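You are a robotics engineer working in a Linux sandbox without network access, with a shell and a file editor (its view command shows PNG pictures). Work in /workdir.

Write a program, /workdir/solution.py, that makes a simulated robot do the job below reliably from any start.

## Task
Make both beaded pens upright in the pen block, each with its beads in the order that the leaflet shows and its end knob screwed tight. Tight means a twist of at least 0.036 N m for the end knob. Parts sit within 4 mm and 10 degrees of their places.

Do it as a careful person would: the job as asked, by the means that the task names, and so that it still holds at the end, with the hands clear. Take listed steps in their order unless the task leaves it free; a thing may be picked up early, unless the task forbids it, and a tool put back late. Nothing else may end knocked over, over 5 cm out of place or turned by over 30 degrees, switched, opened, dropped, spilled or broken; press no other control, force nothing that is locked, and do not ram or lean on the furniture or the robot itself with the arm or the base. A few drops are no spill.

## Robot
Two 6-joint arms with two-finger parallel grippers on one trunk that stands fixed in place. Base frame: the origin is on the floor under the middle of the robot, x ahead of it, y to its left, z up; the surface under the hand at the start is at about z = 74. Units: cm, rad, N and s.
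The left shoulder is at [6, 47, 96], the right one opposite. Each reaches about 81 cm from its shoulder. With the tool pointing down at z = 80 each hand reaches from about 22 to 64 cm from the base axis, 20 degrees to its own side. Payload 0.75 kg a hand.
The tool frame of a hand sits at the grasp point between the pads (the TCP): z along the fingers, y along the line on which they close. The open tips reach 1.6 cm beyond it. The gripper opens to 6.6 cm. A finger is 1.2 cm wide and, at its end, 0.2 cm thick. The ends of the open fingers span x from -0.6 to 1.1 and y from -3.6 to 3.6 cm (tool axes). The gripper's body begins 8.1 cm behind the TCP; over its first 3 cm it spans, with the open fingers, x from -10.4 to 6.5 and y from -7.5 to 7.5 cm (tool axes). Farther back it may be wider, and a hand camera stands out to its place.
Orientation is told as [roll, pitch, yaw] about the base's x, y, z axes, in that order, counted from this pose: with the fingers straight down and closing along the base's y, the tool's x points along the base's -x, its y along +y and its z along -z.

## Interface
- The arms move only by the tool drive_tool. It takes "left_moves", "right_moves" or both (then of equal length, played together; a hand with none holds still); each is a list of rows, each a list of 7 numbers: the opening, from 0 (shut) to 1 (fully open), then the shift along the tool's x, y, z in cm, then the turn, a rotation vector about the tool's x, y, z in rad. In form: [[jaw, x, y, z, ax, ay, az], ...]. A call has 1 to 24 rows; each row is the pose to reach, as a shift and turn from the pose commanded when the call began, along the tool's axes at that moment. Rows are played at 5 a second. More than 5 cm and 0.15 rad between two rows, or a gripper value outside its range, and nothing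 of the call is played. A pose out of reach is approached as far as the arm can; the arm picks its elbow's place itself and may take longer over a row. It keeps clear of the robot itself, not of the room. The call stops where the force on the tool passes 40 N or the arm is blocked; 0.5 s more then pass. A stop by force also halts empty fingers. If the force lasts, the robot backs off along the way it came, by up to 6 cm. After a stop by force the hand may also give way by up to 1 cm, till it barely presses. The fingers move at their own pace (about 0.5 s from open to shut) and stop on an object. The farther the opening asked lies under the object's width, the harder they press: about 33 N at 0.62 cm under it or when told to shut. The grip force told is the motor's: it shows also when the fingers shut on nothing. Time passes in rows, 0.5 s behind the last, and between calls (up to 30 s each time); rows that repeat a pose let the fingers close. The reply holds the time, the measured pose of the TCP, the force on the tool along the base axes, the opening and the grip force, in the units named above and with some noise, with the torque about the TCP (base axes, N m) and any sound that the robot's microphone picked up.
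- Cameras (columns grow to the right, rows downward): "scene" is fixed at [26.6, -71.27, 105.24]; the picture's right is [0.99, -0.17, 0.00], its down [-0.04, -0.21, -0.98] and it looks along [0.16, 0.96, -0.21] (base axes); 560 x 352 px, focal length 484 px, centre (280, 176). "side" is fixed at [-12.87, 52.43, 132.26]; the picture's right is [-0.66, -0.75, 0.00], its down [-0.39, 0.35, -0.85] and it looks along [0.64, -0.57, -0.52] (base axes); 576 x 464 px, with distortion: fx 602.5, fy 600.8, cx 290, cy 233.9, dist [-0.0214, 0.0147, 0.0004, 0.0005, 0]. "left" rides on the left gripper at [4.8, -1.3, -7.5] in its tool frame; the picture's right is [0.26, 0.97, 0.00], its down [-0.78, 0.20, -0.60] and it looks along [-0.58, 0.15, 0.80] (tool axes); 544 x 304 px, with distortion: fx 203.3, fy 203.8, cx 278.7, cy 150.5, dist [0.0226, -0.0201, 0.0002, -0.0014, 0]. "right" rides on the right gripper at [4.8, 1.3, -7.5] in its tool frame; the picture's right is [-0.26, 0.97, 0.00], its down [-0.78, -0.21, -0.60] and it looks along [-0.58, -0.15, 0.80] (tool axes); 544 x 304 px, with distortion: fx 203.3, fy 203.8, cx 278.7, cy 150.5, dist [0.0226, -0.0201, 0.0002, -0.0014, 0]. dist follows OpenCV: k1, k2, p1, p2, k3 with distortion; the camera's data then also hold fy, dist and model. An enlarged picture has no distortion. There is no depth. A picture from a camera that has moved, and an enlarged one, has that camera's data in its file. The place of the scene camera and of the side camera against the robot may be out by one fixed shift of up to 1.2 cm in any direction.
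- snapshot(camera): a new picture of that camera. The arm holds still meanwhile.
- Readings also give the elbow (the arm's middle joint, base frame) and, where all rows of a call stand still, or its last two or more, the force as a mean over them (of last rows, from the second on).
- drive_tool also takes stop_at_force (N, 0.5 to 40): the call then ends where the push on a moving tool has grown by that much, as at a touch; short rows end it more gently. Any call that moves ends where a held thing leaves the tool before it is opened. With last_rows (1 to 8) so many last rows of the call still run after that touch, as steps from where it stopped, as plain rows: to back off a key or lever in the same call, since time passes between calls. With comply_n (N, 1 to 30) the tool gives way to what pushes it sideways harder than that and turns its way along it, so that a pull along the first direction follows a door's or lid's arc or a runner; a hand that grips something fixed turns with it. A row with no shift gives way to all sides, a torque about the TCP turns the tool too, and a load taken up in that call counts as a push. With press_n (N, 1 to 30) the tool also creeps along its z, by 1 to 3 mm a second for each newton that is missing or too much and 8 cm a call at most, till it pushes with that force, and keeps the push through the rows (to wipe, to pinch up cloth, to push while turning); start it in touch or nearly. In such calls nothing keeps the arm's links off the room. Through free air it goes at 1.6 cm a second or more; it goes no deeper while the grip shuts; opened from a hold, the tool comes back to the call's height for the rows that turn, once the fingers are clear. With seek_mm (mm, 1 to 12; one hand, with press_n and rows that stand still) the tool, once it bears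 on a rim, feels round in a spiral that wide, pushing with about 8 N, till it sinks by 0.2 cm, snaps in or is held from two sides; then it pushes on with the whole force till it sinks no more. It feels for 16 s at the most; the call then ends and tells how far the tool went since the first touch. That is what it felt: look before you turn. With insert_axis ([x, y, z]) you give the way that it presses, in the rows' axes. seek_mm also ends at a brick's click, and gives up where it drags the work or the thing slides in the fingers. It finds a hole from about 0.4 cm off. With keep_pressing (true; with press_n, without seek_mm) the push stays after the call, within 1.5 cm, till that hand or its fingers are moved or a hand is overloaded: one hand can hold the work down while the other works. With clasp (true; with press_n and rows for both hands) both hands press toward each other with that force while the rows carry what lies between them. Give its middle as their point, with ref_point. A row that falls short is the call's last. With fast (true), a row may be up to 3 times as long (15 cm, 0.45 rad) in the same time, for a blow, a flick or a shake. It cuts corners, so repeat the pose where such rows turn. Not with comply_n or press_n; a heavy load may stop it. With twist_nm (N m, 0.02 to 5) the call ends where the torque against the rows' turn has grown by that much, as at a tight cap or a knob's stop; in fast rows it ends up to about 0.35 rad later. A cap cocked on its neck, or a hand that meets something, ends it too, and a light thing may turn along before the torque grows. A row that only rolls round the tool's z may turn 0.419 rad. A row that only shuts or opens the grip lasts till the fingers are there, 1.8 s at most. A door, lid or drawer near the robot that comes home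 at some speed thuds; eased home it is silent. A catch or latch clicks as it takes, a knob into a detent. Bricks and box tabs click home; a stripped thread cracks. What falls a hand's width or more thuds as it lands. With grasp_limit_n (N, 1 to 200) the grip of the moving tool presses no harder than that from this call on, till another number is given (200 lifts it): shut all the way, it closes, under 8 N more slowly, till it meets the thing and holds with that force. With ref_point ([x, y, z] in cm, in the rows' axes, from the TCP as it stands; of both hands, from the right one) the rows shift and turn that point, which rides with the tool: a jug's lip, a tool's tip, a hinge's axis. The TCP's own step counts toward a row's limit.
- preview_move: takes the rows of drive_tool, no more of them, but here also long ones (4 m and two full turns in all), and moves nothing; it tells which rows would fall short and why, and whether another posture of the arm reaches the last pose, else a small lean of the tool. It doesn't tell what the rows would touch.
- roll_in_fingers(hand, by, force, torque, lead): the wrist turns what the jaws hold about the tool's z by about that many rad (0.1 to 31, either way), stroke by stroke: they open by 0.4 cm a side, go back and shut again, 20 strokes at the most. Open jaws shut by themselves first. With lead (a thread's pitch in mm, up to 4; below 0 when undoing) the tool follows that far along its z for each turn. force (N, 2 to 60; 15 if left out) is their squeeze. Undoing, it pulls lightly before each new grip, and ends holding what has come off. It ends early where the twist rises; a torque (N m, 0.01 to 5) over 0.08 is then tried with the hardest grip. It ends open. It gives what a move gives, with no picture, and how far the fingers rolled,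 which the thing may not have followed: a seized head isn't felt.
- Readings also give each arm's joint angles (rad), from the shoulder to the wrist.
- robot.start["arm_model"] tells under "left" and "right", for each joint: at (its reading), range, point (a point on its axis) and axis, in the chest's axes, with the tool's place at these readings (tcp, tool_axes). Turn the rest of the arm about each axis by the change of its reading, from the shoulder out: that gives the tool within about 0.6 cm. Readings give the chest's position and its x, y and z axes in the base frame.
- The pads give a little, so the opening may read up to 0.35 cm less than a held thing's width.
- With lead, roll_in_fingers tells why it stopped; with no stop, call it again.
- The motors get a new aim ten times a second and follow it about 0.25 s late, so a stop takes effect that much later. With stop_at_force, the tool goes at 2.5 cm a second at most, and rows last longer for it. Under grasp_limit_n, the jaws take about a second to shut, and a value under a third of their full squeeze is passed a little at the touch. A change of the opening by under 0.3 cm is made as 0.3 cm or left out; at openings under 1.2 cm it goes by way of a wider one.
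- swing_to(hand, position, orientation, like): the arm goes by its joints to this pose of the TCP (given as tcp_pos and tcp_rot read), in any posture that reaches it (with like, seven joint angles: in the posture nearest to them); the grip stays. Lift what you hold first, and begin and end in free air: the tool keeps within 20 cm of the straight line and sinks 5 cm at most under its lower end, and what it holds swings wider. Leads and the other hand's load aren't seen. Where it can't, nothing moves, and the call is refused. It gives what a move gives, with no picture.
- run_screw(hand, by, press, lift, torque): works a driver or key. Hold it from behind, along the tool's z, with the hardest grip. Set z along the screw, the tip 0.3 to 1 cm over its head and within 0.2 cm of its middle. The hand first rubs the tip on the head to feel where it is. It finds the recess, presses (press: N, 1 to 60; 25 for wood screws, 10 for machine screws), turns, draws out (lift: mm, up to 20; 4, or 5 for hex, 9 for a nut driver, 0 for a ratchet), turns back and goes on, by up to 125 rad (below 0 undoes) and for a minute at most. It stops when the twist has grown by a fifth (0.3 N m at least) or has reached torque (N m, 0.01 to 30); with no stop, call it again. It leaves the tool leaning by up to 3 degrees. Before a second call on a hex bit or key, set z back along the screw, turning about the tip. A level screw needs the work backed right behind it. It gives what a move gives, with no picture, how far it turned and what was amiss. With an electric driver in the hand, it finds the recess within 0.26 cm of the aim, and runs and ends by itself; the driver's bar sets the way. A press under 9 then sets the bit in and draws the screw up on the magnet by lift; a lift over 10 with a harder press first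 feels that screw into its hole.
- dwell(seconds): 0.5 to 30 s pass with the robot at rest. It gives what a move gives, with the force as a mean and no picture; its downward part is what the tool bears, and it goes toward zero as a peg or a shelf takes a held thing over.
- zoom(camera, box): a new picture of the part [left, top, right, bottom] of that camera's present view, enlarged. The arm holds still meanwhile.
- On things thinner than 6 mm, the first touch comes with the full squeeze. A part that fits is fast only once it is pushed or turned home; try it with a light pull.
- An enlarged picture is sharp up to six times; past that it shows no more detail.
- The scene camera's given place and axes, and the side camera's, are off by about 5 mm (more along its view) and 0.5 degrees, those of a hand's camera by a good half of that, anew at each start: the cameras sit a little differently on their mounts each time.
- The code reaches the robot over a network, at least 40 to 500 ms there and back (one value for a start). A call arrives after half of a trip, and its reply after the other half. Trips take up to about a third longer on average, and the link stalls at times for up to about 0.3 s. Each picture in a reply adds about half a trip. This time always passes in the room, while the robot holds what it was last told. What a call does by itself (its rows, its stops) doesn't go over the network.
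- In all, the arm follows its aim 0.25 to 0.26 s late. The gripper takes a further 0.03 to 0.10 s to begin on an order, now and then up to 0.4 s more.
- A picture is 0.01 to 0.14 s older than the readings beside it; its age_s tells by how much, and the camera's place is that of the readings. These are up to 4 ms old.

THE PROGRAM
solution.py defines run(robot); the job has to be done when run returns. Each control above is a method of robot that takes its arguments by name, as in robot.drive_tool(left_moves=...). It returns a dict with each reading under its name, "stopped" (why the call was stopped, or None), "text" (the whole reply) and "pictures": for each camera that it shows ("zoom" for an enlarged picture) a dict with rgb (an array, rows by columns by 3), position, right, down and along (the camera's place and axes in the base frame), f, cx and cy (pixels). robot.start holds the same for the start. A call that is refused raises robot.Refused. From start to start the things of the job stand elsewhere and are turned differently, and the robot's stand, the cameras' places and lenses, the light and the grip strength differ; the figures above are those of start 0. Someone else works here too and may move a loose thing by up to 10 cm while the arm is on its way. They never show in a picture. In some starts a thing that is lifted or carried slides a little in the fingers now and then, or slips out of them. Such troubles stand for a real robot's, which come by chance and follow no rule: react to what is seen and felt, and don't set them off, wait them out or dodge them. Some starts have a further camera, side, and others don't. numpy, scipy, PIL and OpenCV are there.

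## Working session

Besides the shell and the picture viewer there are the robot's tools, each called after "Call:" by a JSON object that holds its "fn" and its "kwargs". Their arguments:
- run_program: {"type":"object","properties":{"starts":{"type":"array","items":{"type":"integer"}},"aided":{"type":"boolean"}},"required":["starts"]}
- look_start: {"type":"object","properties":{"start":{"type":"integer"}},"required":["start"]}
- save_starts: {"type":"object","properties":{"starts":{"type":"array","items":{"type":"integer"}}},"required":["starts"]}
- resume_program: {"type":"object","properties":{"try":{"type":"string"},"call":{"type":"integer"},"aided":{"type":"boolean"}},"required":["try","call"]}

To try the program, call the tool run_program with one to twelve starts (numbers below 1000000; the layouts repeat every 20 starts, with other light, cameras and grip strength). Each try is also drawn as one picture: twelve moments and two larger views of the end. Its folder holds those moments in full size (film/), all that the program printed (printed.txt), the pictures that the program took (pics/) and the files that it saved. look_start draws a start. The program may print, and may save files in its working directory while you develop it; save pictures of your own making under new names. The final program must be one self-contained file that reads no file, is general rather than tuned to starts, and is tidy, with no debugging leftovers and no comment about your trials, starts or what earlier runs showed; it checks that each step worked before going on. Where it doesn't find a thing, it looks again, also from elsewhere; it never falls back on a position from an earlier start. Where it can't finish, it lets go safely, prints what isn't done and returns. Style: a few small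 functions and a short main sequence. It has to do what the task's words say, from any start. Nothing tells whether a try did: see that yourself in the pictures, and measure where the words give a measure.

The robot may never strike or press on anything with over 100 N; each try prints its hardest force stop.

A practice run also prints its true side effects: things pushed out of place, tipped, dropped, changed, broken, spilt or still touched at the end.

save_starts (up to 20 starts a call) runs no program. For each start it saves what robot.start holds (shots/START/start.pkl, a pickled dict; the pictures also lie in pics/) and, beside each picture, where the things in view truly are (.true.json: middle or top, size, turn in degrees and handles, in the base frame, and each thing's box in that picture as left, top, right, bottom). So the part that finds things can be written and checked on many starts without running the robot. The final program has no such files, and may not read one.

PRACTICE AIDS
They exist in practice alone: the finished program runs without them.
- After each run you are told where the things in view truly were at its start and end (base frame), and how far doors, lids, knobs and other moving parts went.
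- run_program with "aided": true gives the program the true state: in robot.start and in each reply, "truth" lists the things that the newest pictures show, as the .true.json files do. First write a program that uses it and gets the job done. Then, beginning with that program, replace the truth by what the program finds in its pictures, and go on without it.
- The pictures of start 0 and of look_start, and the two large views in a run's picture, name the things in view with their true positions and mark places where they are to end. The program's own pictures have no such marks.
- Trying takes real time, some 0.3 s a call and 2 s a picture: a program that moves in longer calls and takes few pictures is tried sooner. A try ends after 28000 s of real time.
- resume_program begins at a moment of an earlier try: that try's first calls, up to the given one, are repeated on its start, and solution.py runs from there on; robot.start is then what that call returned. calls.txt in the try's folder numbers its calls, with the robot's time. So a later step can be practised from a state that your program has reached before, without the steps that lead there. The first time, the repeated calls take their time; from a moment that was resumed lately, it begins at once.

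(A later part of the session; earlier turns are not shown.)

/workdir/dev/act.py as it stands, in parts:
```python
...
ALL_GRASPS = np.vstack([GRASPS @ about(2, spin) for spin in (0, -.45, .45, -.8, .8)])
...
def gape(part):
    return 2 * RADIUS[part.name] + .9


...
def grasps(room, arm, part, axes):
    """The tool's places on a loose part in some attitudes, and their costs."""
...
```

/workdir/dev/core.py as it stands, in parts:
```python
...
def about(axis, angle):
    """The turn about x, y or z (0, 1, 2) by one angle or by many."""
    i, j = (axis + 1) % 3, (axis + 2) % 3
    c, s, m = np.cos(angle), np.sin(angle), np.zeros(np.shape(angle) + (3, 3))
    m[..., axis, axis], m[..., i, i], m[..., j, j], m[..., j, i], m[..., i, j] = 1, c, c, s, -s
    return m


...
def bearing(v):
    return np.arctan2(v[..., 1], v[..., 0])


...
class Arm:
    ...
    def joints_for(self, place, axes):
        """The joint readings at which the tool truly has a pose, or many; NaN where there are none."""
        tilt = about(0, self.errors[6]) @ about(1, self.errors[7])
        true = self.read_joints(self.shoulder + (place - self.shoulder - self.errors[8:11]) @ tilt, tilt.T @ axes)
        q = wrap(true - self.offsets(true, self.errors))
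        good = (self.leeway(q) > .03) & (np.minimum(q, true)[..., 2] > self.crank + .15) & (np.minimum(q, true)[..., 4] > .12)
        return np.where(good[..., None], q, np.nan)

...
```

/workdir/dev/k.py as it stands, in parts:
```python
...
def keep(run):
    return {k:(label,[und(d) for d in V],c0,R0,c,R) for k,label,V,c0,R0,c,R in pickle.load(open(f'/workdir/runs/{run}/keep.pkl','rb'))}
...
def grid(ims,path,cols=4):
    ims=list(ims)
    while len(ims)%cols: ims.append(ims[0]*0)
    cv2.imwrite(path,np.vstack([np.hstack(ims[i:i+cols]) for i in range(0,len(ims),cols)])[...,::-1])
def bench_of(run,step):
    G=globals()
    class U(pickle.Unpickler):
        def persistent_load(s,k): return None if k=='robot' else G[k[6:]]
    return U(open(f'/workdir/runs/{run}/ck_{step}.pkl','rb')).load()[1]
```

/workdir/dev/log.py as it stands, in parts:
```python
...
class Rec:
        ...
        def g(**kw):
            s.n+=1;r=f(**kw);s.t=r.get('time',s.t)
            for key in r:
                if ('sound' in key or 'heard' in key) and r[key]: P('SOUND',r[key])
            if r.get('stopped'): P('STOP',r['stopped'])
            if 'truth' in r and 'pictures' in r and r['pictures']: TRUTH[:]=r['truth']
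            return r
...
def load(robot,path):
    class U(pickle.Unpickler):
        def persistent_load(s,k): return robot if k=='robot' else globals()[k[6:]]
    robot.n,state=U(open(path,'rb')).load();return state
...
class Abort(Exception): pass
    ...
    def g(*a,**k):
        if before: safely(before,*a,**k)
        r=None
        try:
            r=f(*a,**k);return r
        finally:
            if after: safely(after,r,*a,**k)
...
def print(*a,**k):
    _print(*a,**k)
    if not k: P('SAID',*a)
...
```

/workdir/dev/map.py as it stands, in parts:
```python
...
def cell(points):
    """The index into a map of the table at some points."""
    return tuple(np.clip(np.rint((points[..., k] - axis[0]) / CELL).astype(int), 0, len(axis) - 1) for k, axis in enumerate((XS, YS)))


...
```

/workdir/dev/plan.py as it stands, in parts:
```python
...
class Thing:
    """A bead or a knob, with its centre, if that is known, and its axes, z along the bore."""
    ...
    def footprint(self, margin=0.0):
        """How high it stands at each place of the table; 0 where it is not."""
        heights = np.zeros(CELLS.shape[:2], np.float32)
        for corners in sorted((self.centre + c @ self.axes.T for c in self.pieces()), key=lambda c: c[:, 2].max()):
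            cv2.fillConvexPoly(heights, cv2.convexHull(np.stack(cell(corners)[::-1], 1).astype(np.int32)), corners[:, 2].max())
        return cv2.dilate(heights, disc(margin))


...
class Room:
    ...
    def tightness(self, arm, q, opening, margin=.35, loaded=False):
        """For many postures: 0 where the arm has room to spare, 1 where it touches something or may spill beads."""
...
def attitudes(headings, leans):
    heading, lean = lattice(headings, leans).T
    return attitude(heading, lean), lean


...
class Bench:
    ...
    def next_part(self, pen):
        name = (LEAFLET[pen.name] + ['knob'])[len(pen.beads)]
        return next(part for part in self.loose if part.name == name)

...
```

View /workdir/v/t.jpg

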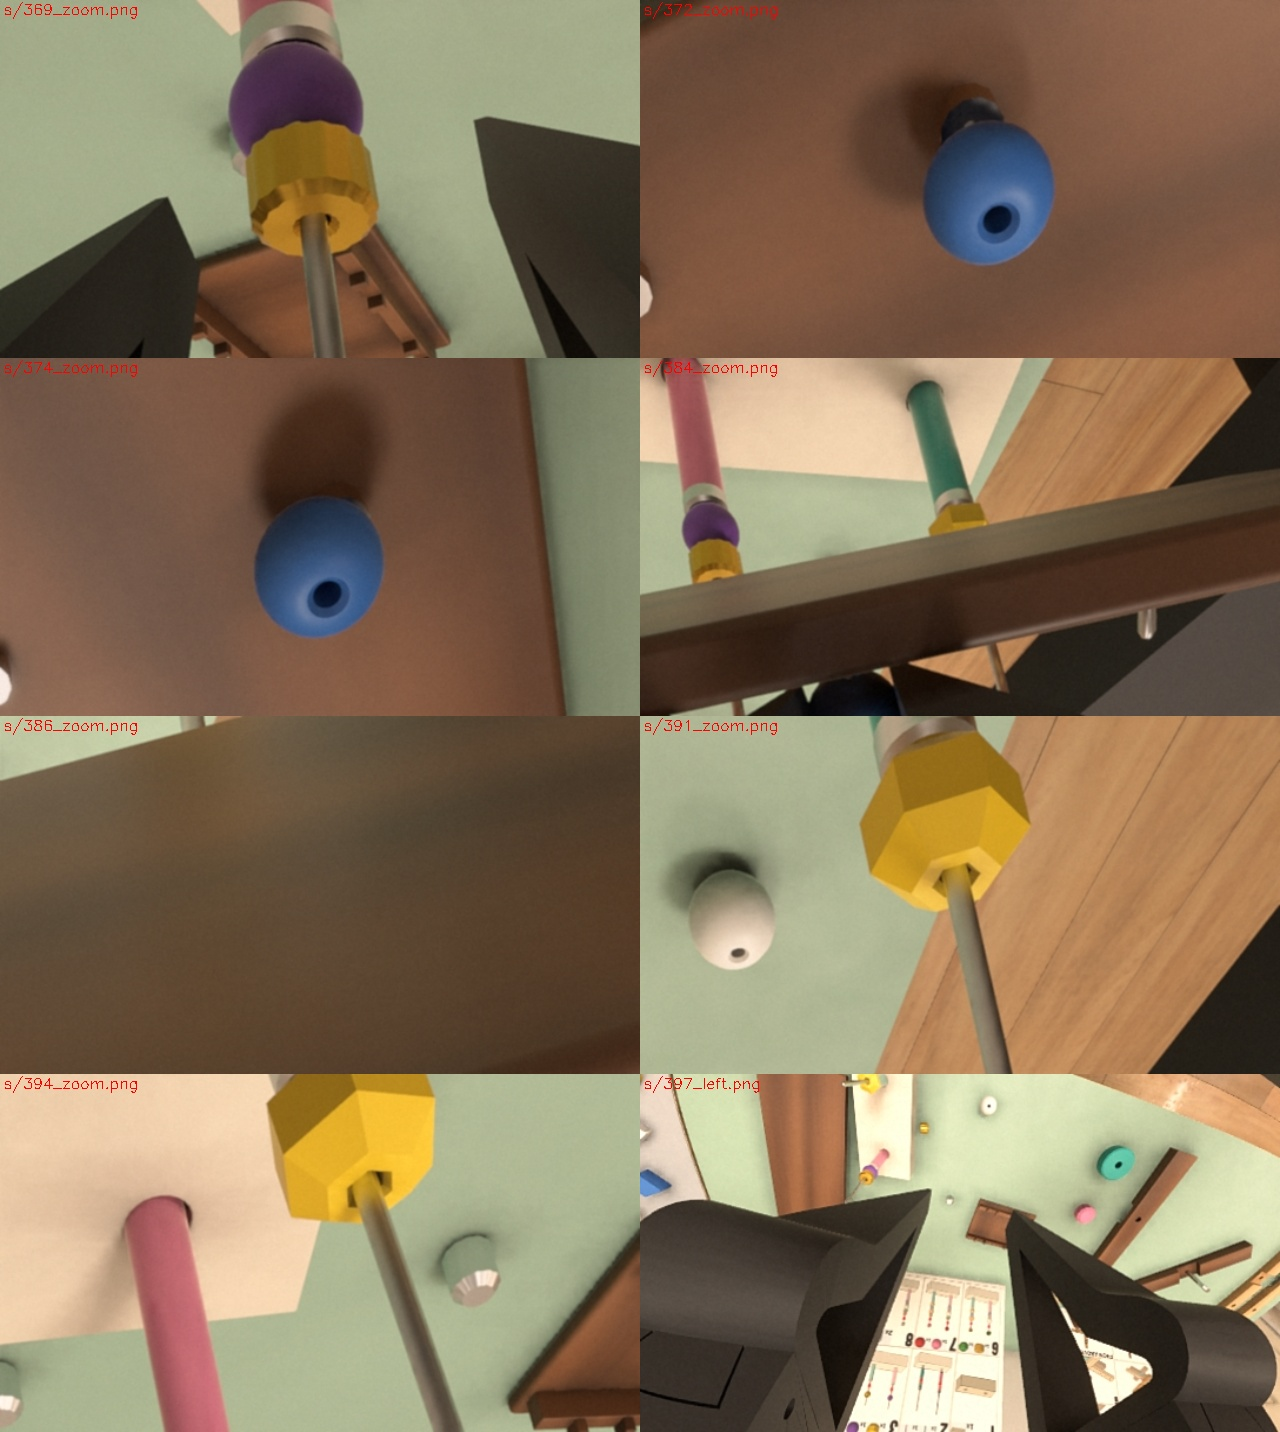

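```bash
cd /workdir; cut -c1-330 runs/047_start38/log.txt | sed -n 1,200p | grep -v sunk | tail -60
```

```text
 112   #13 held hold [-1.62 -0.    0.54] was [-1.36  0.    0.59] turned 0.4 sc 0.86 w 1.06
 114   #14 held hold [-1.68 -0.01  0.59] was [-1.62 -0.    0.54] turned 0.8 sc 0.83 w 1.06
 131   release pink pen [51.65  8.06 82.91] l [51.41  8.78 81.29] lean 1.47 w 1.06 F [-7.   3.   6.3]
 135   #15 leave_standing [51.73  8.09 82.66] moved [ 0.08  0.03 -0.09] tilt 2 sc [0.86]
 135 == 17 t=240 bead_up pink pen 1
 139   #16 purple [43.94  9.54 74.76] moved [ 0.01 -0.01  0.01] tilt 1 sc [0.89 0.74] body [0.44 0.38]
 146   grip l [43.77  9.45 76.1 ] lean 0.45 w 1.49 F [0.  0.  3.7]
 147   picked purple bead [0.42 0.   1.29]
 154   #18 whole [51.82  8.02 82.77] moved [ 0.2  -0.07  0.02] tilt 0 sc [1.11 0.6 ] tip [51.8   8.05 90.92]
 155   #20 held hold [ 0.43 -0.01  1.29] was [0.42 0.   1.29] turned 0.0 sc 0.36 w 1.49
 155   #21 hover_over_rod [51.81  8.06 90.91] moved [ 0.01  0.01 -0.01] tilt 0 sc [0.68 0.52]
 166   release purple bead [51.87  8.35 84.65] l [51.78  8.49 86.  ] lean 0.44 w 1.49 F [ 2.6 -0.7  3.9]
 169   #23 seat [51.95  8.24 83.78] moved [ 0.07 -0.11 -0.07] tilt 1 sc [0.53] True bare 0.21 filled [0.92]
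 170 == 18 t=289 bead_up teal pen 1
 175   #24 yellow [57.22 -6.49 74.8 ] moved [-0.02 -0.03  0.13] tilt 0 sc [1.07 0.99] body [0.65 0.54]
 183   grip r [56.98 -6.93 75.93] lean 0.60 w 0.0 F [ 6.6  3.9 -1.4]
 183   picked yellow bead None
 183 SAID the fingers did not close on the yellow bead
 183 RECOVER
 235 survey 24
 235   stock [51.5  4.1 77.8] pink [52.  8. 83.] standing teal [51.  0. 83.] standing green [36. -7. 75.] red [42. -7. 75.] blue [ 29. -22.  75.] pink [ 63. -22.  75.] orange [ 39. -23.  75.] yellow [58.  3. 75.] gold [ 50. -12.  76.] gold [ 40. -12.  76.] white [54. 15. 75.] knob [39.  8. 75.] knob [29.  4. 75.]
 240   #26 yellow [57.68  3.11 74.8 ] moved [ 0.04 -0.02  0.02] tilt 0 sc [0.64 0.99] body [0.31 0.58]
 242   #28 yellow [57.63  3.11 74.8 ] moved [-0.02 -0.01  0.09] tilt 1 sc [0.91 0.68 1.07] body [0.48 0.4  0.63]
 242 SAID there is no way to take the yellow bead upright
 242 RECOVER
 292 survey 24
 292   stock [51.5  4.1 77.8] pink [52.  8. 83.] standing teal [51.  0. 83.] standing green [36. -7. 75.] red [42. -7. 75.] blue [ 29. -22.  75.] pink [ 63. -22.  75.] orange [ 39. -23.  75.] yellow [ 36. -34.  76.] gold [ 50. -12.  76.] gold [ 40. -12.  76.] white [54. 15. 75.] knob [39.  8. 75.] knob [29.  4. 75.]
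 296   #31 yellow [ 36.02 -33.98  75.71] moved [-0.03 -0.08 -0.05] tilt 56 sc [0.21 0.31] body [0.13 0.25]
 346 survey 24
 346   stock [51.5  4.1 77.8] pink [52.  8. 83.] standing teal [51.  0. 83.] standing green [36. -7. 75.] red [42. -7. 75.] blue [ 29. -22.  75.] pink [ 63. -22.  75.] orange [ 39. -23.  75.] yellow [ 36. -34.  76.] gold [ 50. -12.  76.] gold [ 40. -12.  76.] white [54. 15. 75.] knob [39.  8. 75.] knob [29.  4. 75.]
 350   #33 yellow [ 36.01 -33.96  75.75] moved [-0.04 -0.07 -0.05] tilt 57 sc [0.21 0.3 ] body [0.13 0.25]
 354   #35 yellow [ 36.57 -29.75  75.45] moved [-0.02  0.02  0.09] tilt 0 sc [0.14 0.19] body [0.14 0.2 ]
 359   #37 yellow [57.64  3.12 74.81] moved [ 0.02 -0.02  0.07] tilt 0 sc [0.99 0.98] body [0.54 0.57]
 359 SAID there is no way to take the yellow bead upright
 359 RECOVER
 409 survey 24
 409   stock [51.5  4.1 77.8] pink [52.  8. 83.] standing teal [51.  0. 83.] standing green [36. -7. 75.] red [42. -7. 75.] blue [ 29. -22.  75.] pink [ 63. -22.  75.] orange [ 39. -23.  75.] yellow [ 36. -34.  76.] gold [ 50. -12.  76.] gold [ 40. -12.  76.] white [54. 15. 75.] knob [29.  4. 75.] knob [39.  8. 75.]
 413   #39 yellow [ 35.99 -33.96  75.81] moved [ 0.01 -0.08 -0.  ] tilt 0 sc [0.16 0.26] body [0.16 0.27]
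 463 survey 24
 463   stock [51.5  4.1 77.8] pink [52.  8. 83.] standing teal [51.  0. 83.] standing green [36. -7. 75.] red [42. -7. 75.] blue [ 29. -22.  75.] pink [ 63. -22.  75.] orange [ 39. -23.  75.] yellow [ 36. -34.  76.] gold [ 50. -12.  76.] gold [ 40. -12.  76.] white [54. 15. 75.] knob [29.  4. 75.] knob [39.  8. 75.]
 467   #41 yellow [ 36.01 -33.99  75.8 ] moved [-0.   -0.07  0.01] tilt 0 sc [0.15 0.26] body [0.15 0.26]
 471   #43 yellow [ 36.57 -29.74  75.41] moved [-0.   -0.02  0.13] tilt 0 sc [0.13 0.2 ] body [0.13 0.2 ]
 475   #45 yellow [ 37.45 -32.02  74.58] moved [-0.04  0.   -0.15] tilt 0 sc [0.21 0.19] body [0.21 0.19]
 479   #47 yellow [ 35.55 -31.78  75.86] moved [ 0.01 -0.02  0.09] tilt 0 sc [0.23 0.22] body [0.23 0.22]
 479 SAID the yellow bead is not to be found
 479 RECOVER
 530 survey 24
 530   stock [51.5  4.1 77.8] pink [52.  8. 83.] standing teal [51.  0. 83.] standing green [36. -7. 75.] red [42. -7. 75.] blue [ 29. -22.  75.] pink [ 63. -22.  75.] orange [ 39. -23.  75.] yellow [ 36. -34.  76.] gold [ 50. -12.  76.] gold [ 40. -12.  76.] white [54. 16. 75.] knob [39.  8. 75.] knob [29.  4. 75.]
 534   #49 yellow [ 36.04 -33.96  75.81] moved [-0.   -0.06  0.01] tilt 0 sc [0.16 0.26] body [0.16 0.26]
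 584 survey 24
 584   stock [51.5  4.1 77.8] pink [52.  8. 83.] standing teal [51.  0. 83.] standing green [36. -7. 75.] red [42. -7. 75.] blue [ 29. -22.  75.] pink [ 63. -22.  75.] orange [ 39. -23.  75.] yellow [ 36. -34.  76.] gold [ 50. -12.  76.] gold [ 40. -12.  76.] white [54. 15. 75.] knob [39.  8. 75.] knob [29.  4. 75.]
 588   #51 yellow [ 36.03 -33.96  75.77] moved [-0.   -0.12 -0.02] tilt 0 sc [0.15 0.26] body [0.15 0.26]
 593   #53 yellow [57.69  3.11 74.79] moved [ 0.03 -0.02  0.02] tilt 0 sc [0.62 0.97] body [0.3  0.56]
 595   #55 yellow [57.64  3.11 74.77] moved [-0.05  0.   -0.01] tilt 0 sc [1.   0.55 1.12] body [0.55 0.33 0.67]
 598   #58 yellow [57.65  3.14 74.8 ] moved [-0.02  0.02  0.1 ] tilt 0 sc [0.89 0.71 0.98 0.71] body [0.46 0.42 0.55 0.43]
 598 SAID there is no way to take the yellow bead upright
 598 SAID Trying again does not help.
 600 SAID The pink pen still needs its gold bead, its white bead, its green bead, its red bead, its knob screwed tight.
 600 SAID The teal pen still needs its yellow bead, its blue bead, its orange bead, its gold bead, its pink bead, its knob screwed tight.
 600 END t=1228 cpu 360
```

```bash
cd /workdir; cut -c1-300 runs/047_start31/log.txt | sed -n '/== 27/,$p' | grep -v "roll" | head -90; for s in 35 20; do cut -c1-300 runs/047_start$s/log.txt | sed -n '/== 29/,$p' | grep -E "inspect|filled|SAID|stock"; done
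```

```text
 495 == 27 t=846 close pink pen
 495   holder left [40.   -8.   84.25]
 500   #98 knob [39.48  1.41 74.62] moved [ 0.03 -0.06  0.13] tilt 0 sc [0.66 0.78] body [0.21 0.21]
 506   sunk True None n 3 -1.4 -0.2 4.2 -0.2 | end [-0.75 -0.12  0.64] f -0.8
 507   grip r [39.06  1.19 75.97] lean 0.29 w 1.15 F [-3.5 -5.1  1.3]
 508   picked knob [0.06 0.   1.43]
 516   sunk True knob n 5 0.7 -0.3 4.1 -0.4 | -0.0 -1.0 1.4 -0.9 | end [-0.02 -0.3  -1.08] f 0.3
 516   release knob [30.4  -8.03 74.65] r [30.84 -8.21 76.  ] lean 0.30 w 1.15 F [-7.9 -8.5  3.8]
 522   #100 knob [30.39 -8.04 74.53] moved [-0.03 -0.    0.21] tilt 0 sc [0.8  0.91] body [0.18 0.24]
 529   sunk True None n 4 0.4 0.2 3.3 -1.8 | end [ 0.12 -0.48 -0.01] f -1.7
 530   grip r [30.35 -8.12 75.86] lean 0.00 w 1.15 F [-2.7 -4.8  2.3]
 531   picked knob [0.06 0.   1.33]
 545   grip l [54.29  3.98 81.34] lean 1.35 w 1.06 F [-5.1  3.6  3.6]
 546   #102 fit [54.6   3.25 82.74] moved [ 0.15  0.02 -0.01] tilt 1 sc [0.79 0.83]
 547   #104 held hold [-1.64  0.01  0.45] was [-1.55  0.    0.46] turned 0.5 sc 0.81 w 1.06
 551   #105 held hold [-1.71  0.02  0.47] was [-1.64  0.01  0.45] turned 0.7 sc 0.85 w 1.06
 558   #106 whole [40.49 -8.   84.34] moved [ 0.07  0.04 -0.33] tilt 1 sc [2.73 2.29] tip [40.46 -8.2  92.49]
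 559   #108 held hold [ 0.03 -0.    1.31] was [0.06 0.   1.33] turned 0.0 sc 0.37 w 1.15
 559   #109 hover_over_rod [40.42 -8.18 92.58] moved [-0.04  0.02  0.09] tilt 2 sc [1.67 1.71]
 559 SAID injected knob trouble
 559 RECOVER
 566   #111 find_hole [54.41  3.25 77.85] moved [-0.05  0.02  0.05] tilt 0 sc [0.86 0.84]
 567   #113 held hold [-1.64  0.02  0.51] was [-1.71  0.02  0.47] turned 1.2 sc 0.81 w 1.06
 570   #114 held hold [-1.64  0.01  0.54] was [-1.64  0.02  0.51] turned 0.4 sc 0.78 w 1.06
 585   sunk True pink pen n 14 -1.9 -0.6 3.0 -0.4 | -1.2 -1.2 4.0 -1.1 | 0.6 0.7 0.7 -1.0 | 1.2 0.7 -0.4 -1.1 | 0.8 0.8 -1.6 -0.9 | -0.3 -1.0 -2.5 -0.3 | end [ -0.28   0.31 -31.2 ] f 0.3
 585   release pink pen [54.52  3.21 82.88] l [54.18  4.02 81.39] lean 1.36 w 1.06 F [-7.8  4.3  6.4]
 589   #115 leave_standing [54.65  3.33 82.69] moved [ 0.12  0.11 -0.06] tilt 3 sc [0.91]
 596   sunk True knob n 3 -1.6 -2.8 4.4 -1.8 | -0.8 -1.8 2.8 -0.2 | end [0.1  0.19 0.1 ] f -0.9
 596   release knob [37.61 -0.78 74.77] r [37.58 -0.78 76.08] lean 0.01 w 1.13 F [ -6.5 -10.4   2.2]
 649 survey 24
 649   stock [50.63  1.98 77.8 ] pink [54.  3. 83.] standing teal [47.  1. 83.] standing knob [38. -1. 75.] knob [57. 21. 75.]
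 649   holder left [40.   -8.   84.25]
 653   #116 knob [37.62 -0.82 74.58] moved [-0.05 -0.05  0.27] tilt 1 sc [0.72 0.79] body [0.22 0.21]
 660   sunk True None n 4 -0.8 -0.3 4.7 -1.8 | -0.5 -0.4 2.0 -1.3 | end [-0.77 -0.98 -1.62] f 0.1
 661   grip r [37.47 -0.93 75.75] lean 0.00 w 1.13 F [ -8.5 -13.5   2.6]
 662   picked knob [0.19 0.   1.17]
 676   grip l [54.35  3.88 81.48] lean 1.34 w 1.06 F [-8.3  5.5  4.6]
 677   #118 fit [54.63  3.14 82.67] moved [ 0.21 -0.11 -0.08] tilt 2 sc [0.93 0.76]
 678   #120 held hold [-1.45 -0.02  0.44] was [-1.33  0.    0.5 ] turned 0.9 sc 0.78 w 1.06
 682   #121 held hold [-1.5   0.01  0.48] was [-1.45 -0.02  0.44] turned 0.2 sc 0.78 w 1.06
 689   #122 whole [40.31 -7.77 84.39] moved [ 0.06  0.07 -0.35] tilt 2 sc [2.65 2.28] tip [40.35 -8.   92.53]
 690   #124 held hold [ 0.03 -0.02  1.71] was [0.19 0.   1.17] turned 0.0 sc 0.32 w 1.13
 690   #125 hover_over_rod [40.36 -8.01 92.65] moved [ 0.01 -0.01  0.12] tilt 1 sc [1.43 1.43]
 690 SAID injected knob trouble 2
 690 RECOVER
 697   #127 find_hole [54.39  3.3  77.84] moved [-0.03  0.05  0.04] tilt 0 sc [0.88 0.89]
 703   sunk True pink pen n 4 0.1 -0.6 3.9 -2.0 | -0.4 0.2 1.7 -2.5 | end [-0.3  -0.35  0.56] f -0.9
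 703   release pink pen [29.96 17.96 75.2 ] l [29.25 19.17 75.92] lean 0.16 w 1.06 F [ 0.4 -1.1  4.3]
 710   sunk True knob n 2 -0.8 0.9 5.8 0.3 | end [-0.8  -1.29  0.04] f 0.4
 710   release knob [37.52 -0.93 74.76] r [37.51 -0.9  76.48] lean 0.01 w 1.13 F [-4.5 -5.1  4. ]
 762 survey 24
 762   stock [50.6   2.03 77.8 ] pink [26. 24. 75.] teal [47.  1. 83.] standing knob [32. 15. 75.] knob [37. -1. 75.]
 767   #129 examine_pen [30.17 18.31 74.84] moved [ 0.15 -0.1   0.04] tilt 89 sc [0.91 0.99]
 773   sunk True None n 4 1.3 -0.2 5.4 -1.9 | -0.1 -0.3 2.8 -2.8 | end [-0.42 -0.23 -0.18] f -1.3
 774   grip l [29.48 19.35 75.8 ] lean 0.27 w 1.06 F [ 1.4 -2.5  6.2]
 775   picked pink pen [-1.46  0.    0.59]
 779   #131 find_hole [54.4   3.28 77.81] moved [ 0.01 -0.02  0.01] tilt 0 sc [0.88 0.91]
 780   #133 held hold [-1.44 -0.02  0.63] was [-1.46  0.    0.59] turned 0.6 sc 0.82 w 1.06
 783   #134 held hold [-1.42 -0.04  0.65] was [-1.44 -0.02  0.63] turned 0.2 sc 0.76 w 1.06
 798   sunk True pink pen n 14 -0.5 -1.0 4.2 -0.0 | -0.3 -0.4 2.4 -0.7 | 0.7 -0.4 1.1 -0.8 | 0.4 -0.3 -1.1 -0.6 | end [ -2.15   2.57 -31.31] f 1.0
 798   release pink pen [54.14  3.51 82.83] l [53.79  4.49 81.67] lean 1.27 w 1.06 F [-6.4  4.2  6. ]
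 802   #135 leave_standing [54.22  3.53 82.67] moved [ 0.07  0.02 -0.08] tilt 3 sc [0.9]
 806   #136 inspect [54.25  3.44 82.78] moved [-0.03  0.03  0.03] tilt 1 sc [2.07 2.07]
 806   filled [0.83, 0.83, 0.75, 0.7, 0.63, 0.78, 0.69, 0.71, 0.0, 0.0] lean (4, np.float64(0.009741333939790228))
 855 survey 24
 855   stock [50.5   2.13 77.8 ] pink [54.  3. 83.] standing teal [47.  1. 83.] standing knob [37. -1. 75.] knob [57. 21. 75.] red [ 44. -44.  76.]
 859   #138 red [ 43.79 -44.09  76.35] moved [-0.08  0.04  0.71] tilt 0 sc [0.2  0.13] body [0.14 0.13]
 863   #140 red [ 44.59 -40.1   76.17] moved [0.08 0.03 0.66] tilt 0 sc [0.22 0.18] body [0.14 0.12]
 867   #142 red [ 45.18 -42.4   75.96] moved [ 0.01 -0.01 -0.01] tilt 0 sc [0.09 0.18] body [0.09 0.17]
 871   #144 red [ 43.06 -42.04  75.7 ] moved [ 0.   -0.01  0.01] tilt 88 sc [0.3  0.18] body [0.18 0.18]
 871 SAID the red bead is not to be found
 871 RECOVER
 922 survey 24
 922   stock [50.5   2.13 77.8 ] pink [54.  3. 83.] standing teal [47.  1. 83.] standing knob [37. -1. 75.] knob [57. 21. 75.] red [ 44. -44.  76.]
 926   #146 red [ 43.76 -44.07  76.4 ] moved [-0.13  0.05  0.79] tilt 0 sc [0.2  0.14] body [0.13 0.15]
 976 survey 24
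 976   stock [50.5   2.13 77.8 ] pink [54.  3. 83.] standing teal [47.  1. 83.] standing knob [37. -1. 75.] knob [57. 21. 75.] red [ 44. -44.  76.]
 980   #148 red [ 43.85 -44.16  75.67] moved [-0.02 -0.04 -0.02] tilt 85 sc [0.22 0.2 ] body [0.22 0.13]
 984   #150 red [ 44.52 -40.12  75.56] moved [0. 0. 0.] tilt 80 sc [0.17 0.3 ] body [0.17 0.15]
 988   #152 red [ 43.98 -44.49  74.28] moved [-0.01  0.03 -0.01] tilt 0 sc [0.19 0.26] body [0.18 0.14]
 992   #154 red [ 43.08 -42.06  75.71] moved [ 0.02 -0.01  0.05] tilt 88 sc [0.18 0.27] body [0.18 0.16]
 992 SAID the red bead is not to be found
 992 RECOVER
1043 survey 24
1043   stock [50.5   2.13 77.8 ] pink [54.  3. 83.] standing teal [47.  1. 83.] standing knob [37. -1. 75.] knob [57. 21. 75.] red [ 44. -44.  76.]
1047   #156 red [ 43.75 -44.06  76.42] moved [-0.15  0.05  0.78] tilt 0 sc [0.2  0.15] body [0.13 0.15]
1097 survey 24
1097   stock [50.5   2.13 77.8 ] pink [54.  3. 83.] standing teal [47.  1. 83.] standing knob [37. -1. 75.] knob [57. 21. 75.] red [ 44. -40.  75.]
1101   #158 red [ 44.21 -39.49  75.17] moved [-0.51  0.14  0.4 ] tilt 0 sc [0.22 0.11] body [0.14 0.05]
1105   #160 red [ 44.   -44.48  75.13] moved [ 0.07 -0.06  0.29] tilt 0 sc [0.13 0.17] body [0.13 0.18]
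 769   #136 inspect [57.47 -2.51 82.75] moved [ 0.03 -0.13  0.  ] tilt 1 sc [2.43 2.48]
 769   filled [0.82, 0.85, 0.81, 0.81, 0.75, 0.77, 0.8, 0.93, 0.0, 0.15] lean (4, np.float64(0.014656457824987036))
 769 SAID the red bead does not show in its place on the pink pen
 819   stock [54.13 -4.63 77.8 ] pink [57. -2. 83.] standing teal [51. -7. 83.] standing
 824   #138 inspect [57.46 -2.51 82.77] moved [-0.   -0.09  0.02] tilt 1 sc [2.31 2.51]
 824   filled [0.85, 0.81, 0.8, 0.8, 0.79, 0.77, 0.88, 0.79, 0.0, 0.49] lean (5, np.float64(0.010866473840090872))
 828   #140 inspect [50.88 -6.66 82.84] moved [0.07 0.2  0.09] tilt 2 sc [2.78 2.8 ]
 828   filled [0.93, 0.87, 0.87, 0.8, 0.96, 0.93, 0.86, 0.77, 0.4, 0.81] lean (5, np.float64(0.042046946558805844))
 872   #150 inspect [57.47 -2.49 82.77] moved [0.01 0.03 0.02] tilt 1 sc [2.34 2.51]
 872   filled [0.86, 0.8, 0.8, 0.8, 0.77, 0.74, 0.79, 0.79, 0.0, 0.44] lean (5, np.float64(0.011987789138577119))
 876   #152 inspect [51.1  -6.94 82.83] moved [0.29 0.02 0.08] tilt 3 sc [2.8  2.94]
 876   filled [0.92, 0.88, 0.85, 0.82, 0.95, 0.94, 0.84, 0.8, 0.43, 0.6] lean (5, np.float64(0.04672362920144611))
 923   #162 inspect [57.46 -2.5  82.77] moved [-0.01  0.03  0.02] tilt 1 sc [2.35 2.5 ]
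 923   filled [0.84, 0.81, 0.8, 0.79, 0.77, 0.77, 0.88, 0.79, 0.0, 0.52] lean (5, np.float64(0.012604328212226968))
 927   #164 inspect [50.77 -7.05 82.84] moved [-0.05 -0.09  0.09] tilt 1 sc [2.74 2.89]
 927   filled [0.92, 0.86, 0.85, 0.79, 0.96, 0.9, 0.84, 0.72, 0.54, 0.71] lean (5, np.float64(0.016457075384306973))
 928 SAID The pink pen is made.
 928 SAID The teal pen is made.
 870   #146 inspect [53.95  8.39 82.77] moved [ 0.1  -0.31  0.02] tilt 3 sc [2.34 2.46]
 870   filled [0.83, 0.79, 0.76, 0.69, 0.82, 0.8, 0.83, 0.74, 0.38, 0.0] lean (5, np.float64(0.04694136796549281))
 875   #148 inspect [53.95  0.88 82.75] moved [ 0.24  0.18 -0.  ] tilt 3 sc [2.57 2.57]
 875   filled [0.89, 0.93, 0.81, 0.85, 0.96, 0.99, 0.82, 0.93, 0.71, 0.5] lean (5, np.float64(0.05832524501513052))
 959   #166 inspect [53.88  8.65 82.73] moved [ 0.   -0.07 -0.02] tilt 1 sc [2.1  2.47]
 959   filled [0.82, 0.74, 0.77, 0.67, 0.81, 0.75, 0.91, 0.79, 0.0, 0.0] lean (4, np.float64(0.011976049376685503))
 959 SAID the red bead does not show in its place on the pink pen
1008   stock [53.8   4.72 77.8 ] pink [54.  9. 83.] standing teal [54.  1. 83.] standing
1013   #168 inspect [53.9   8.62 82.76] moved [ 0.03 -0.1   0.01] tilt 0 sc [2.09 2.54]
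1013   filled [0.83, 0.74, 0.76, 0.65, 0.82, 0.76, 0.69, 0.89, 0.0, 0.05] lean (4, np.float64(0.007254744808243026))
1013 SAID the red bead does not show in its place on the pink pen
1062   stock [53.8   4.72 77.8 ] pink [54.  9. 83.] standing teal [54.  1. 83.] standing
1067   #170 inspect [53.9   8.63 82.78] moved [ 0.02 -0.09  0.03] tilt 0 sc [1.99 2.55]
1067   filled [0.84, 0.72, 0.79, 0.63, 0.81, 0.76, 0.78, 0.87, 0.0, 0.24] lean (5, np.float64(0.00590257807117329))
1072   #172 inspect [53.79  0.65 82.76] moved [ 0.06 -0.07  0.01] tilt 1 sc [2.71 2.51]
1072   filled [0.91, 0.92, 0.82, 0.84, 0.96, 0.97, 0.82, 0.87, 0.58, 0.16] lean (5, np.float64(0.010079185412958465))
1073 SAID The pink pen is made.
1073 SAID The teal pen is made.
```

```bash
cd /workdir; cat > dev/_v.py <<'E'
exec(open('/workdir/dev/k.py').read())
ims=[]
for run,k in (('047_start31',136),('047_start35',136),('047_start20',166),('047_start20',170)):
    l,V,c0,R0,c,R=keep(run)[k]
    for v in V: ims.append(cv2.resize(v.rgb,(640,358)))
grid(ims,'/workdir/v/t.jpg',2)
E
dev/py dev/_v.py
```

```text
(no output)
```

View /workdir/v/t.jpg

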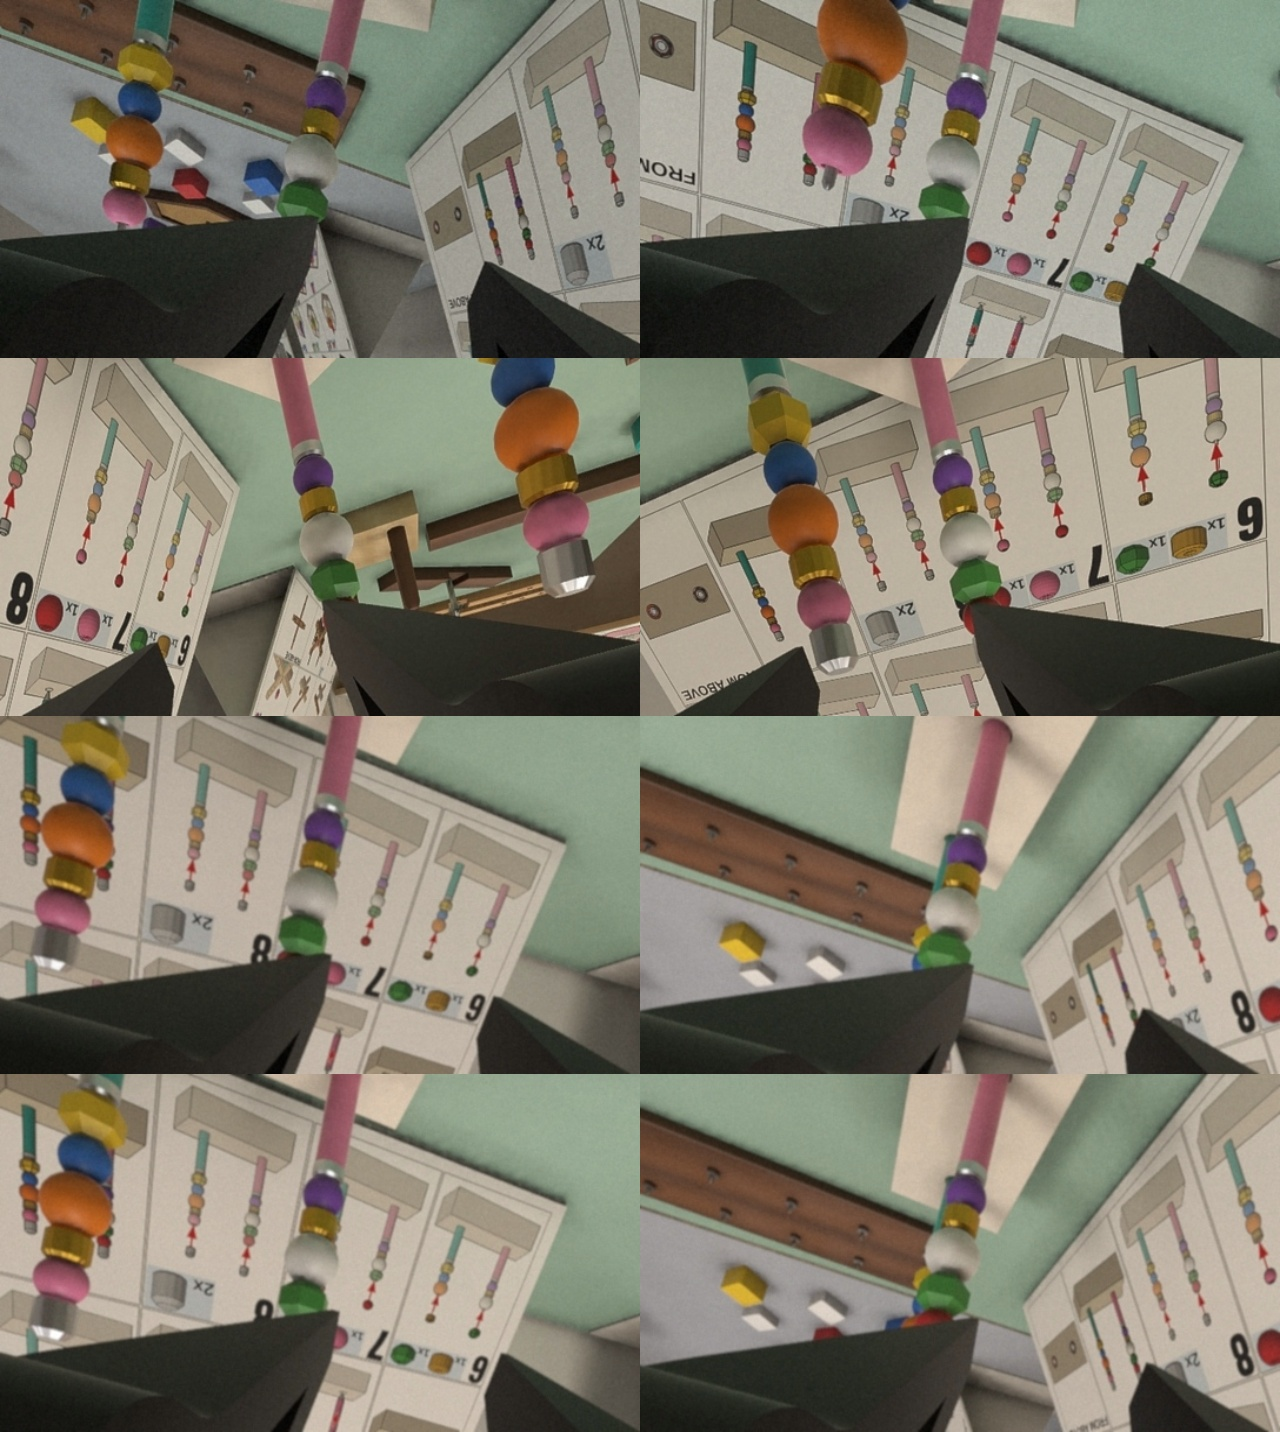

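```bash
cd /workdir; cat > dev/_v.py <<'E'
exec(open('/workdir/dev/k.py').read())
b=bench_of('047_start38',18)
part=b.next_part(b.pens[1]);part.centre=np.array([57.65,3.12,74.8]);part.axes=about(2,np.radians(-93))
for without in ([],[b.pens[0]],[b.pens[1]],b.pens):
    room=b.room([part,*without])
    for arm in b.arms:
        p,c=grasps(room,arm,part,ALL_GRASPS)
        q=arm.joints_for(p,ALL_GRASPS);g=np.isfinite(q[:,0])
        t=room.tightness(arm,q[g],gape(part)) if g.any() else [9]
        print([str(w) for w in without],arm.name,'feasible',np.isfinite(c).sum(),'min',c.min().round(1),'reach',g.sum(),'min tight',np.min(t).round(2))
# wider set of attitudes
A=attitudes(np.arange(72)*np.pi/36,np.arange(.3,1.4,.1))[0]
A=np.vstack([A@about(2,s) for s in np.arange(-1.5,1.6,.3)])
room=b.room([part])
for arm in b.arms:
    p,c=grasps(room,arm,part,A)
    print(arm.name,np.isfinite(c).sum(),np.sort(c)[:5])
    for i in np.argsort(c)[:3]: print(A[i][:,2],A[i][:,1],p[i])
E
dev/py dev/_v.py
```

```text
[] left feasible 0 min inf reach 186 min tight 1.76
[] right feasible 0 min inf reach 32 min tight 2.05
['pink pen'] left feasible 2 min 16.6 reach 186 min tight 0.81
['pink pen'] right feasible 0 min inf reach 32 min tight 2.05
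['teal pen'] left feasible 0 min inf reach 186 min tight 1.76
['teal pen'] right feasible 0 min inf reach 32 min tight 2.05
['pink pen', 'teal pen'] left feasible 3 min 16.6 reach 186 min tight 0.81
['pink pen', 'teal pen'] right feasible 0 min inf reach 32 min tight 2.05
left 0 [inf inf inf inf inf]
[ 0.3   0.   -0.96] [-0.95  0.07 -0.29] [57.3   3.47 76.27]
[ 0.39  0.   -0.92] [-0.92  0.07 -0.39] [57.19  3.47 76.35]
[ 0.48  0.   -0.88] [-0.88  0.07 -0.48] [57.07  3.47 76.4 ]
right 0 [inf inf inf inf inf]
[ 0.3   0.   -0.96] [-0.95  0.07 -0.29] [57.3   3.47 76.27]
[ 0.39  0.   -0.92] [-0.92  0.07 -0.39] [57.19  3.47 76.35]
[ 0.48  0.   -0.88] [-0.88  0.07 -0.48] [57.07  3.47 76.4 ]
```

```bash
cd /workdir; grep -h -B4 "did not close" runs/04[5-7]_*/log.txt | grep -E "#|SAID" | cut -c1-150; echo; for r in runs/04[5-7]_*; do grep -A6 "did not close" $r/log.txt | grep -m1 "#" | sed "s|^|$r|" | cut -c1-120; done; cat > dev/_v.py <<'E'
import json,glob
for s in range(20):
    T={}
    for f in glob.glob(f'/workdir/shots/{s}/pics/*.true.json'):
        d=json.load(open(f))
        d=d if isinstance(d,list) else d.get('things',d)
        for t in d:
            m=t.get('middle')
            if m and ('bead' in t['name'] and 'board' not in t['name'] or 'knob' in t['name']): T[t['name'],tuple(round(x) for x in m[:2])]=m
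    print(s,[(k[0][:5],v[2]) for k,v in T.items() if v[2]>75.3 and k[0][:5]!='space'])
E
dev/py dev/_v.py
```

```text
 371   #42 blue [53.53  3.14 74.68] moved [-0.    0.    0.01] tilt 0 sc [0.97 1.03] body [0.5  0.62]
 379 SAID the fingers did not close on the blue bead
 418   #77 green [30.16 -5.54 74.85] moved [-0.  0.  0.] tilt 0 sc [1.1  0.02 0.01 0.01] body [0.64 0.01 0.01 0.02]
 426 SAID the fingers did not close on the green bead
 474   #96 knob [ 46.18 -20.4   74.65] moved [-0.02  0.02  0.08] tilt 0 sc [0.83 0.85] body [0.25 0.21]
 482 SAID the fingers did not close on the knob
 175   #24 yellow [57.22 -6.49 74.8 ] moved [-0.02 -0.03  0.13] tilt 0 sc [1.07 0.99] body [0.65 0.54]
 183 SAID the fingers did not close on the yellow bead

runs/045_start23 435   #44 blue [54.98 -2.54 74.72] moved [ 0.18  0.06 -0.18] tilt 0 sc [1.01 0.94] body [0.56 0.49]
runs/046_start22 482   #81 green [ 38.63 -10.21  74.76] moved [-0.01  0.02  0.1 ] tilt 0 sc [1.08 1.1 ] body [0.61 0.63]
runs/046_start28 539   #98 knob [49.44 15.74 74.55] moved [-0.14  0.    0.26] tilt 0 sc [0.53 0.73] body [0.21 0.21]
runs/047_start38 240   #26 yellow [57.68  3.11 74.8 ] moved [ 0.04 -0.02  0.02] tilt 0 sc [0.64 0.99] body [0.31 0.58]
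0 []
1 []
2 []
3 []
4 []
5 []
6 []
7 []
8 []
9 []
10 []
11 []
12 []
13 []
14 []
15 []
16 []
17 []
18 []
19 []
```

```bash
cd /workdir; cat > dev/_v.py <<'E'
exec(open('/workdir/dev/k.py').read())
import sys,time
for run in sys.argv[1:]:
    b=bench_of(run,17);b.loose=[]
    room=b.room();t0=time.time()
    print(run,b.block.centre,np.degrees(bearing(b.block.axes[:,0])).round())
    fp=b.block.footprint(.9)
    for x in np.arange(66,27,-2.):
        row=''
        for y in np.arange(24,-25,-2.):
            c=np.array([x,y,74.72])
            if fp[cell(c)]>0: row+='##';continue
            if b.fixed[cell(c)]>75.2: row+='LL';continue
            c[2]+=b.fixed[cell(c)]-74
            part=Thing('blue',c)
            m=min(grasps(room,arm,part,ALL_GRASPS[:396])[1].min() for arm in b.arms)
            if not m<8: m=min(grasps(room,arm,part,ALL_GRASPS)[1].min() for arm in b.arms)
            row+=' .' if m<8 else ' o' if m<1e9 else ' X'
        print(int(x),row)
    print(time.time()-t0)
E
dev/py dev/_v.py 047_start38 047_start35 047_start33 > v/a.txt & dev/py dev/_v.py 047_start24 047_start20 047_start37 > v/b.txt; wait; cat v/a.txt v/b.txt
```

```text
047_start38 [51.5  4.1 77.8] 88.0
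66 LLLLLLLLLLLLLLLLLLLLLLLLLLLLLLLLLLLLLLLLLLLL . . .
64 LLLLLLLLLLLLLLLLLLLLLLLLLLLLLLLLLLLLLLLLLL . . . .
62  . o . . . o . o o X X X o o o . . . . . . . . . .
60  . . . . . . . . . o X X o . . . . . . . . . . . .
58  . . . . . . . . o X X X o o . . . . . . . . . . .
56  . . . . . . . X X X X X X X . . . . . . . . . . .
54  . . . . . . .############## . . . . . . . . . . .
52  . . . . . .################ . . . . . . . . . . .
50  . . . . . .################ . . . . . . . . . . .
48  . . . . . .################ . . . . . . . . . . .
46  . . . . . . . . . . . . . . . . . . . . . . . . .
44  . . . . . . . . . . . . . . . . . . . . . . . . .
42  . . . . . . . . . . . . . . . . . . . . . . . . .
40  . . . . . . . . . . . . . . . . . . . . . . . . .
38  . . . . . . . . . . . . . . . . . . . . . . . . .
36  . . . . . . . . . . . . . . . . . . . . . . . . .
34  . . . . . . . . . . . . . . . . . . . . . . . . .
32  . . . . . . . . . . . . . . . . . . . . . . . . .
30  . . . . . . . . . . . . . . . . . . . . . . . . .
28  . . . . . . . . . . . . . . . . . . . . . . . . .
11.989229202270508
047_start35 [54.09 -4.77 77.8 ] 34.0
66  X o o . . .LLLLLLLLLLLLLLLL XLLLLLLLLLLLLLLLLLL o
64  X o . . . . . . . . o o X X X o . . . . . . . . .
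62  X . . . . . . . . . . oLL X##LL o . . . . . . . .
60  X . . . . . . . . . . o###### X . . . . . . . . .
58  o . . . . . . . . . .########## X o . . . . . . .
56  . . . . . . . . . . . .##########LL . . . . . . .
54  . . . . . . . . . . . .############ . . . . . . .
52  . . . . . . . . . . . . .########## . . . . . . .
50  . . . . . . . . . . . . . .########## . . . . . .
48  . . . . . . . . . . . . . .###### . . . . . . . .
46  . . . . . . . . . . . . . . .## . . . . . . . . .
44  . . . . . . . . . . . . . . . . . . . . . . . . .
42  . . . . . . . . . . . . . . . . . . . . . . . . .
40  . . . . . . . . . . . . . . . . . . . . . . . . .
38  . . . . . . . . . . . . . . . . . . . . . . . . .
36  . . . . . . . . . . . . . . . . . . . . . . . . .
34  . . . . . . . . . . . . . . . . . . . . . . . . .
32  X . . . . . . . . . . . . . . . . . . . . . . . .
30  . . . . . . . . . . . . . . . . . . . . . . . . .
28  . . . . . . . . . . . . . . . . . . . . . . . . .
11.096159934997559
047_start33 [43.44  4.88 77.8 ] 170.0
66 LLLLLLLLLLLLLLLLLLLLLLLLLLLLLLLLLLLLLLLL . . . . .
64 LLLLLLLLLL XLLLLLLLLLLLLLLLLLLLLLLLLLL . . . . . .
62  . . . . . . . . . . . o o o . . . . . . . . . . .
60  . . . . . . . . . . . . . . . . . . . . . . . . .
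58  . . . . . . . . . . . . . . . . . . . . . . . . .
56  . . . . . . . . . . . . . . . . . . . . . . . . .
54  . . . . . . . . . . o o . . . . . . . . . . . . .
52  . . . . . . . . . X X X . . . . . . . . . . . . .
50  . . . . . . . .########## . . . . . . . . . . . .
48  . . . . . . . .########## . . . . . . . . . . . .
46  . . . . . . . .######## . . . . . .LL . . . . . .
44  . . . . . . . .######## . . . . . . . . . . . . .
42  . . . . . . . .######## . . . . . . . . . . . . .
40  . . . . . . . .######## . . . . . . . . . . . . .
38  . . . . . . .########## . . . . . . . . . . . . .
36  . . . . . . . .######## . . . . . .LL . . . . . .
34  . . . . . . . . . . . . . . . . . . . . . . . . .
32  . . . . . . . . . . . . . . . . . . . . . . . . .
30  . . . . . . . . . . . . . . . . . . . . . . . . .
28  . . . . . . . . . . . . . . . . . . . . . . . . .
9.325584888458252
047_start24 [51.64  2.62 77.8 ] 170.0
66 LLLLLLLLLLLLLLLLLLLLLLLLLLLLLLLLLLLL o o .LL . . .
64  . . . . . . . . . . o X X X o . . . . . . . . . .
62  . . . . . . . . . . X X X o . . . . . . . . . . .
60  . . . . . . . . . .## X X o . . . . . . . . . . .
58 LL X . . . . . . . .######## . . . . . . . . . . .
56  .LL . . . . . . .########## . . . . . . . . . . .
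54  . . .LL . . . . .########## . . . . . . . . . . .
52  . . . . . . . . .######## . . . . . . . . . . . .
50 LL . . . . . . . .######## . . . . . . . . . . . .
48  . .LL . . . . . .######## . . . . . . . . . . . .
46  . . . . . . . . .######## . . . . . . . . . . . .
44  . . . . . . . . . .###### . . . . . . . . . . . .
42  . . . . . . . . . . . . . . . . . . . . . . . . .
40  . . . . . . . . . . . . . . . . . . . . . . . . .
38  . . . . . . . . . . . . . . . . . . . . . . . . .
36  . . . . . . . . . . . . . . . . . . . . . . . . .
34  . . . . . . . . . . . . . . . . . . . . . . . . .
32  . . . . . . . . . . . . . . . . . . . . . . . . .
30  . . . . . . . . . . . . . . . . . . . . . . . . .
28  . . . . . . . . . . . . . . . . . . . . . . . . .
10.055182695388794
047_start20 [53.88  4.69 77.8 ] 89.0
66 LLLLLLLLLLLLLLLLLLLLLLLLLLLLLLLLLLLLLLLLLLLL . . .
64  oLL . o oLL XLL XLL X X XLLLL oLLLL o . o . . . .
62  . . . . . . . . o X X X X o . . . . . . . . . . .
60  . . . . . . . o X X X X X o . . . . . . . . . . .
58  . . . . . .######## X X X X . . . . . . . . . . .
56  . . . . . .################ . . . . . . . . . . .
54  . . . . . .################ . . . . . . . . . . .
52  . . . . . .################ . . . . . . . . . . .
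50  . . . . . .################ . . . . . . . . . . .
48  . . . . . . . . . . . . . . . . . . . . . . . . .
46  . . . . . . . . . . . . . . . . . . . . . . . . .
44  . . . . . . . . . . . . . . . . . . . . . . . . .
42  . . . . . . . . . . . . . . . . . . . . . . . . .
40  . . . . . . . . . . . . . . . . . . . . . . . . .
38  . . . . . . . . . . . . . . . . . . . . . . . . .
36  . . . . . . . . . . . . . . . . . . . . . . . . .
34  . . . . . . . . . . . . . . . . . . . . . . . . .
32  . . . . . . . . . . . . . . . . . . . . . . . . .
30  . . . . . . . . . . . . . . . . . . . . . . . . .
28  . . . . . . . . . . . . . . . . . . . . . . . . .
10.595818996429443
047_start37 [34.89  3.82 77.8 ] 4.0
66 LLLLLLLLLLLLLLLLLLLLLLLLLLLLLLLLLLLLLLLL . . . . .
64 LLLLLLLLLLLLLLLLLLLLLLLLLLLLLLLLLLLLLL . . . . . .
62 LL . o o o . . . . . . o o . . . . . . . . . . . .
60  . . . . . . . . . . . . . . . . . . . . . . . . .
58  . . . . . . . . . . . . . . . . . . . . . . . . .
56  . . . . . . . . . . . . . . . . . . . . . . . . .
54  . . . . . . . . . . . . . . . . . . . . . . . . .
52  . . . . . . . . . . . . . . . . . . . . . . . . .
50  . . . . . . . . . . . . . . . . . . . . . . . . .
48  . . . . . . . . . . . . . . . . . . . . . . . . .
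46  . . . . . . . . . . . . . . . . . . . . . . . . .
44  . . . . . . . . . . . . . . . . . . . . . . . . .
42  . . . . . . . .######## . . . . . . . . . . . . .
40  . . . . . . . .########## . . . . . . . . . . . .
38  . . . . . . . .########## . . . . . . . . . . . .
36  . . . . . . . .########## . . . . . . . .LL . . .
34  . . . . . . . . .######## . . . . . . . . . . . .
32  . . . . . . . . .######## . . . . . . . . . . . .
30  . . . . . . . . .######## . . . . . . . . . . . .
28  . . . . . . . . .######## . . . . . . . . . . . .
9.06989336013794
```

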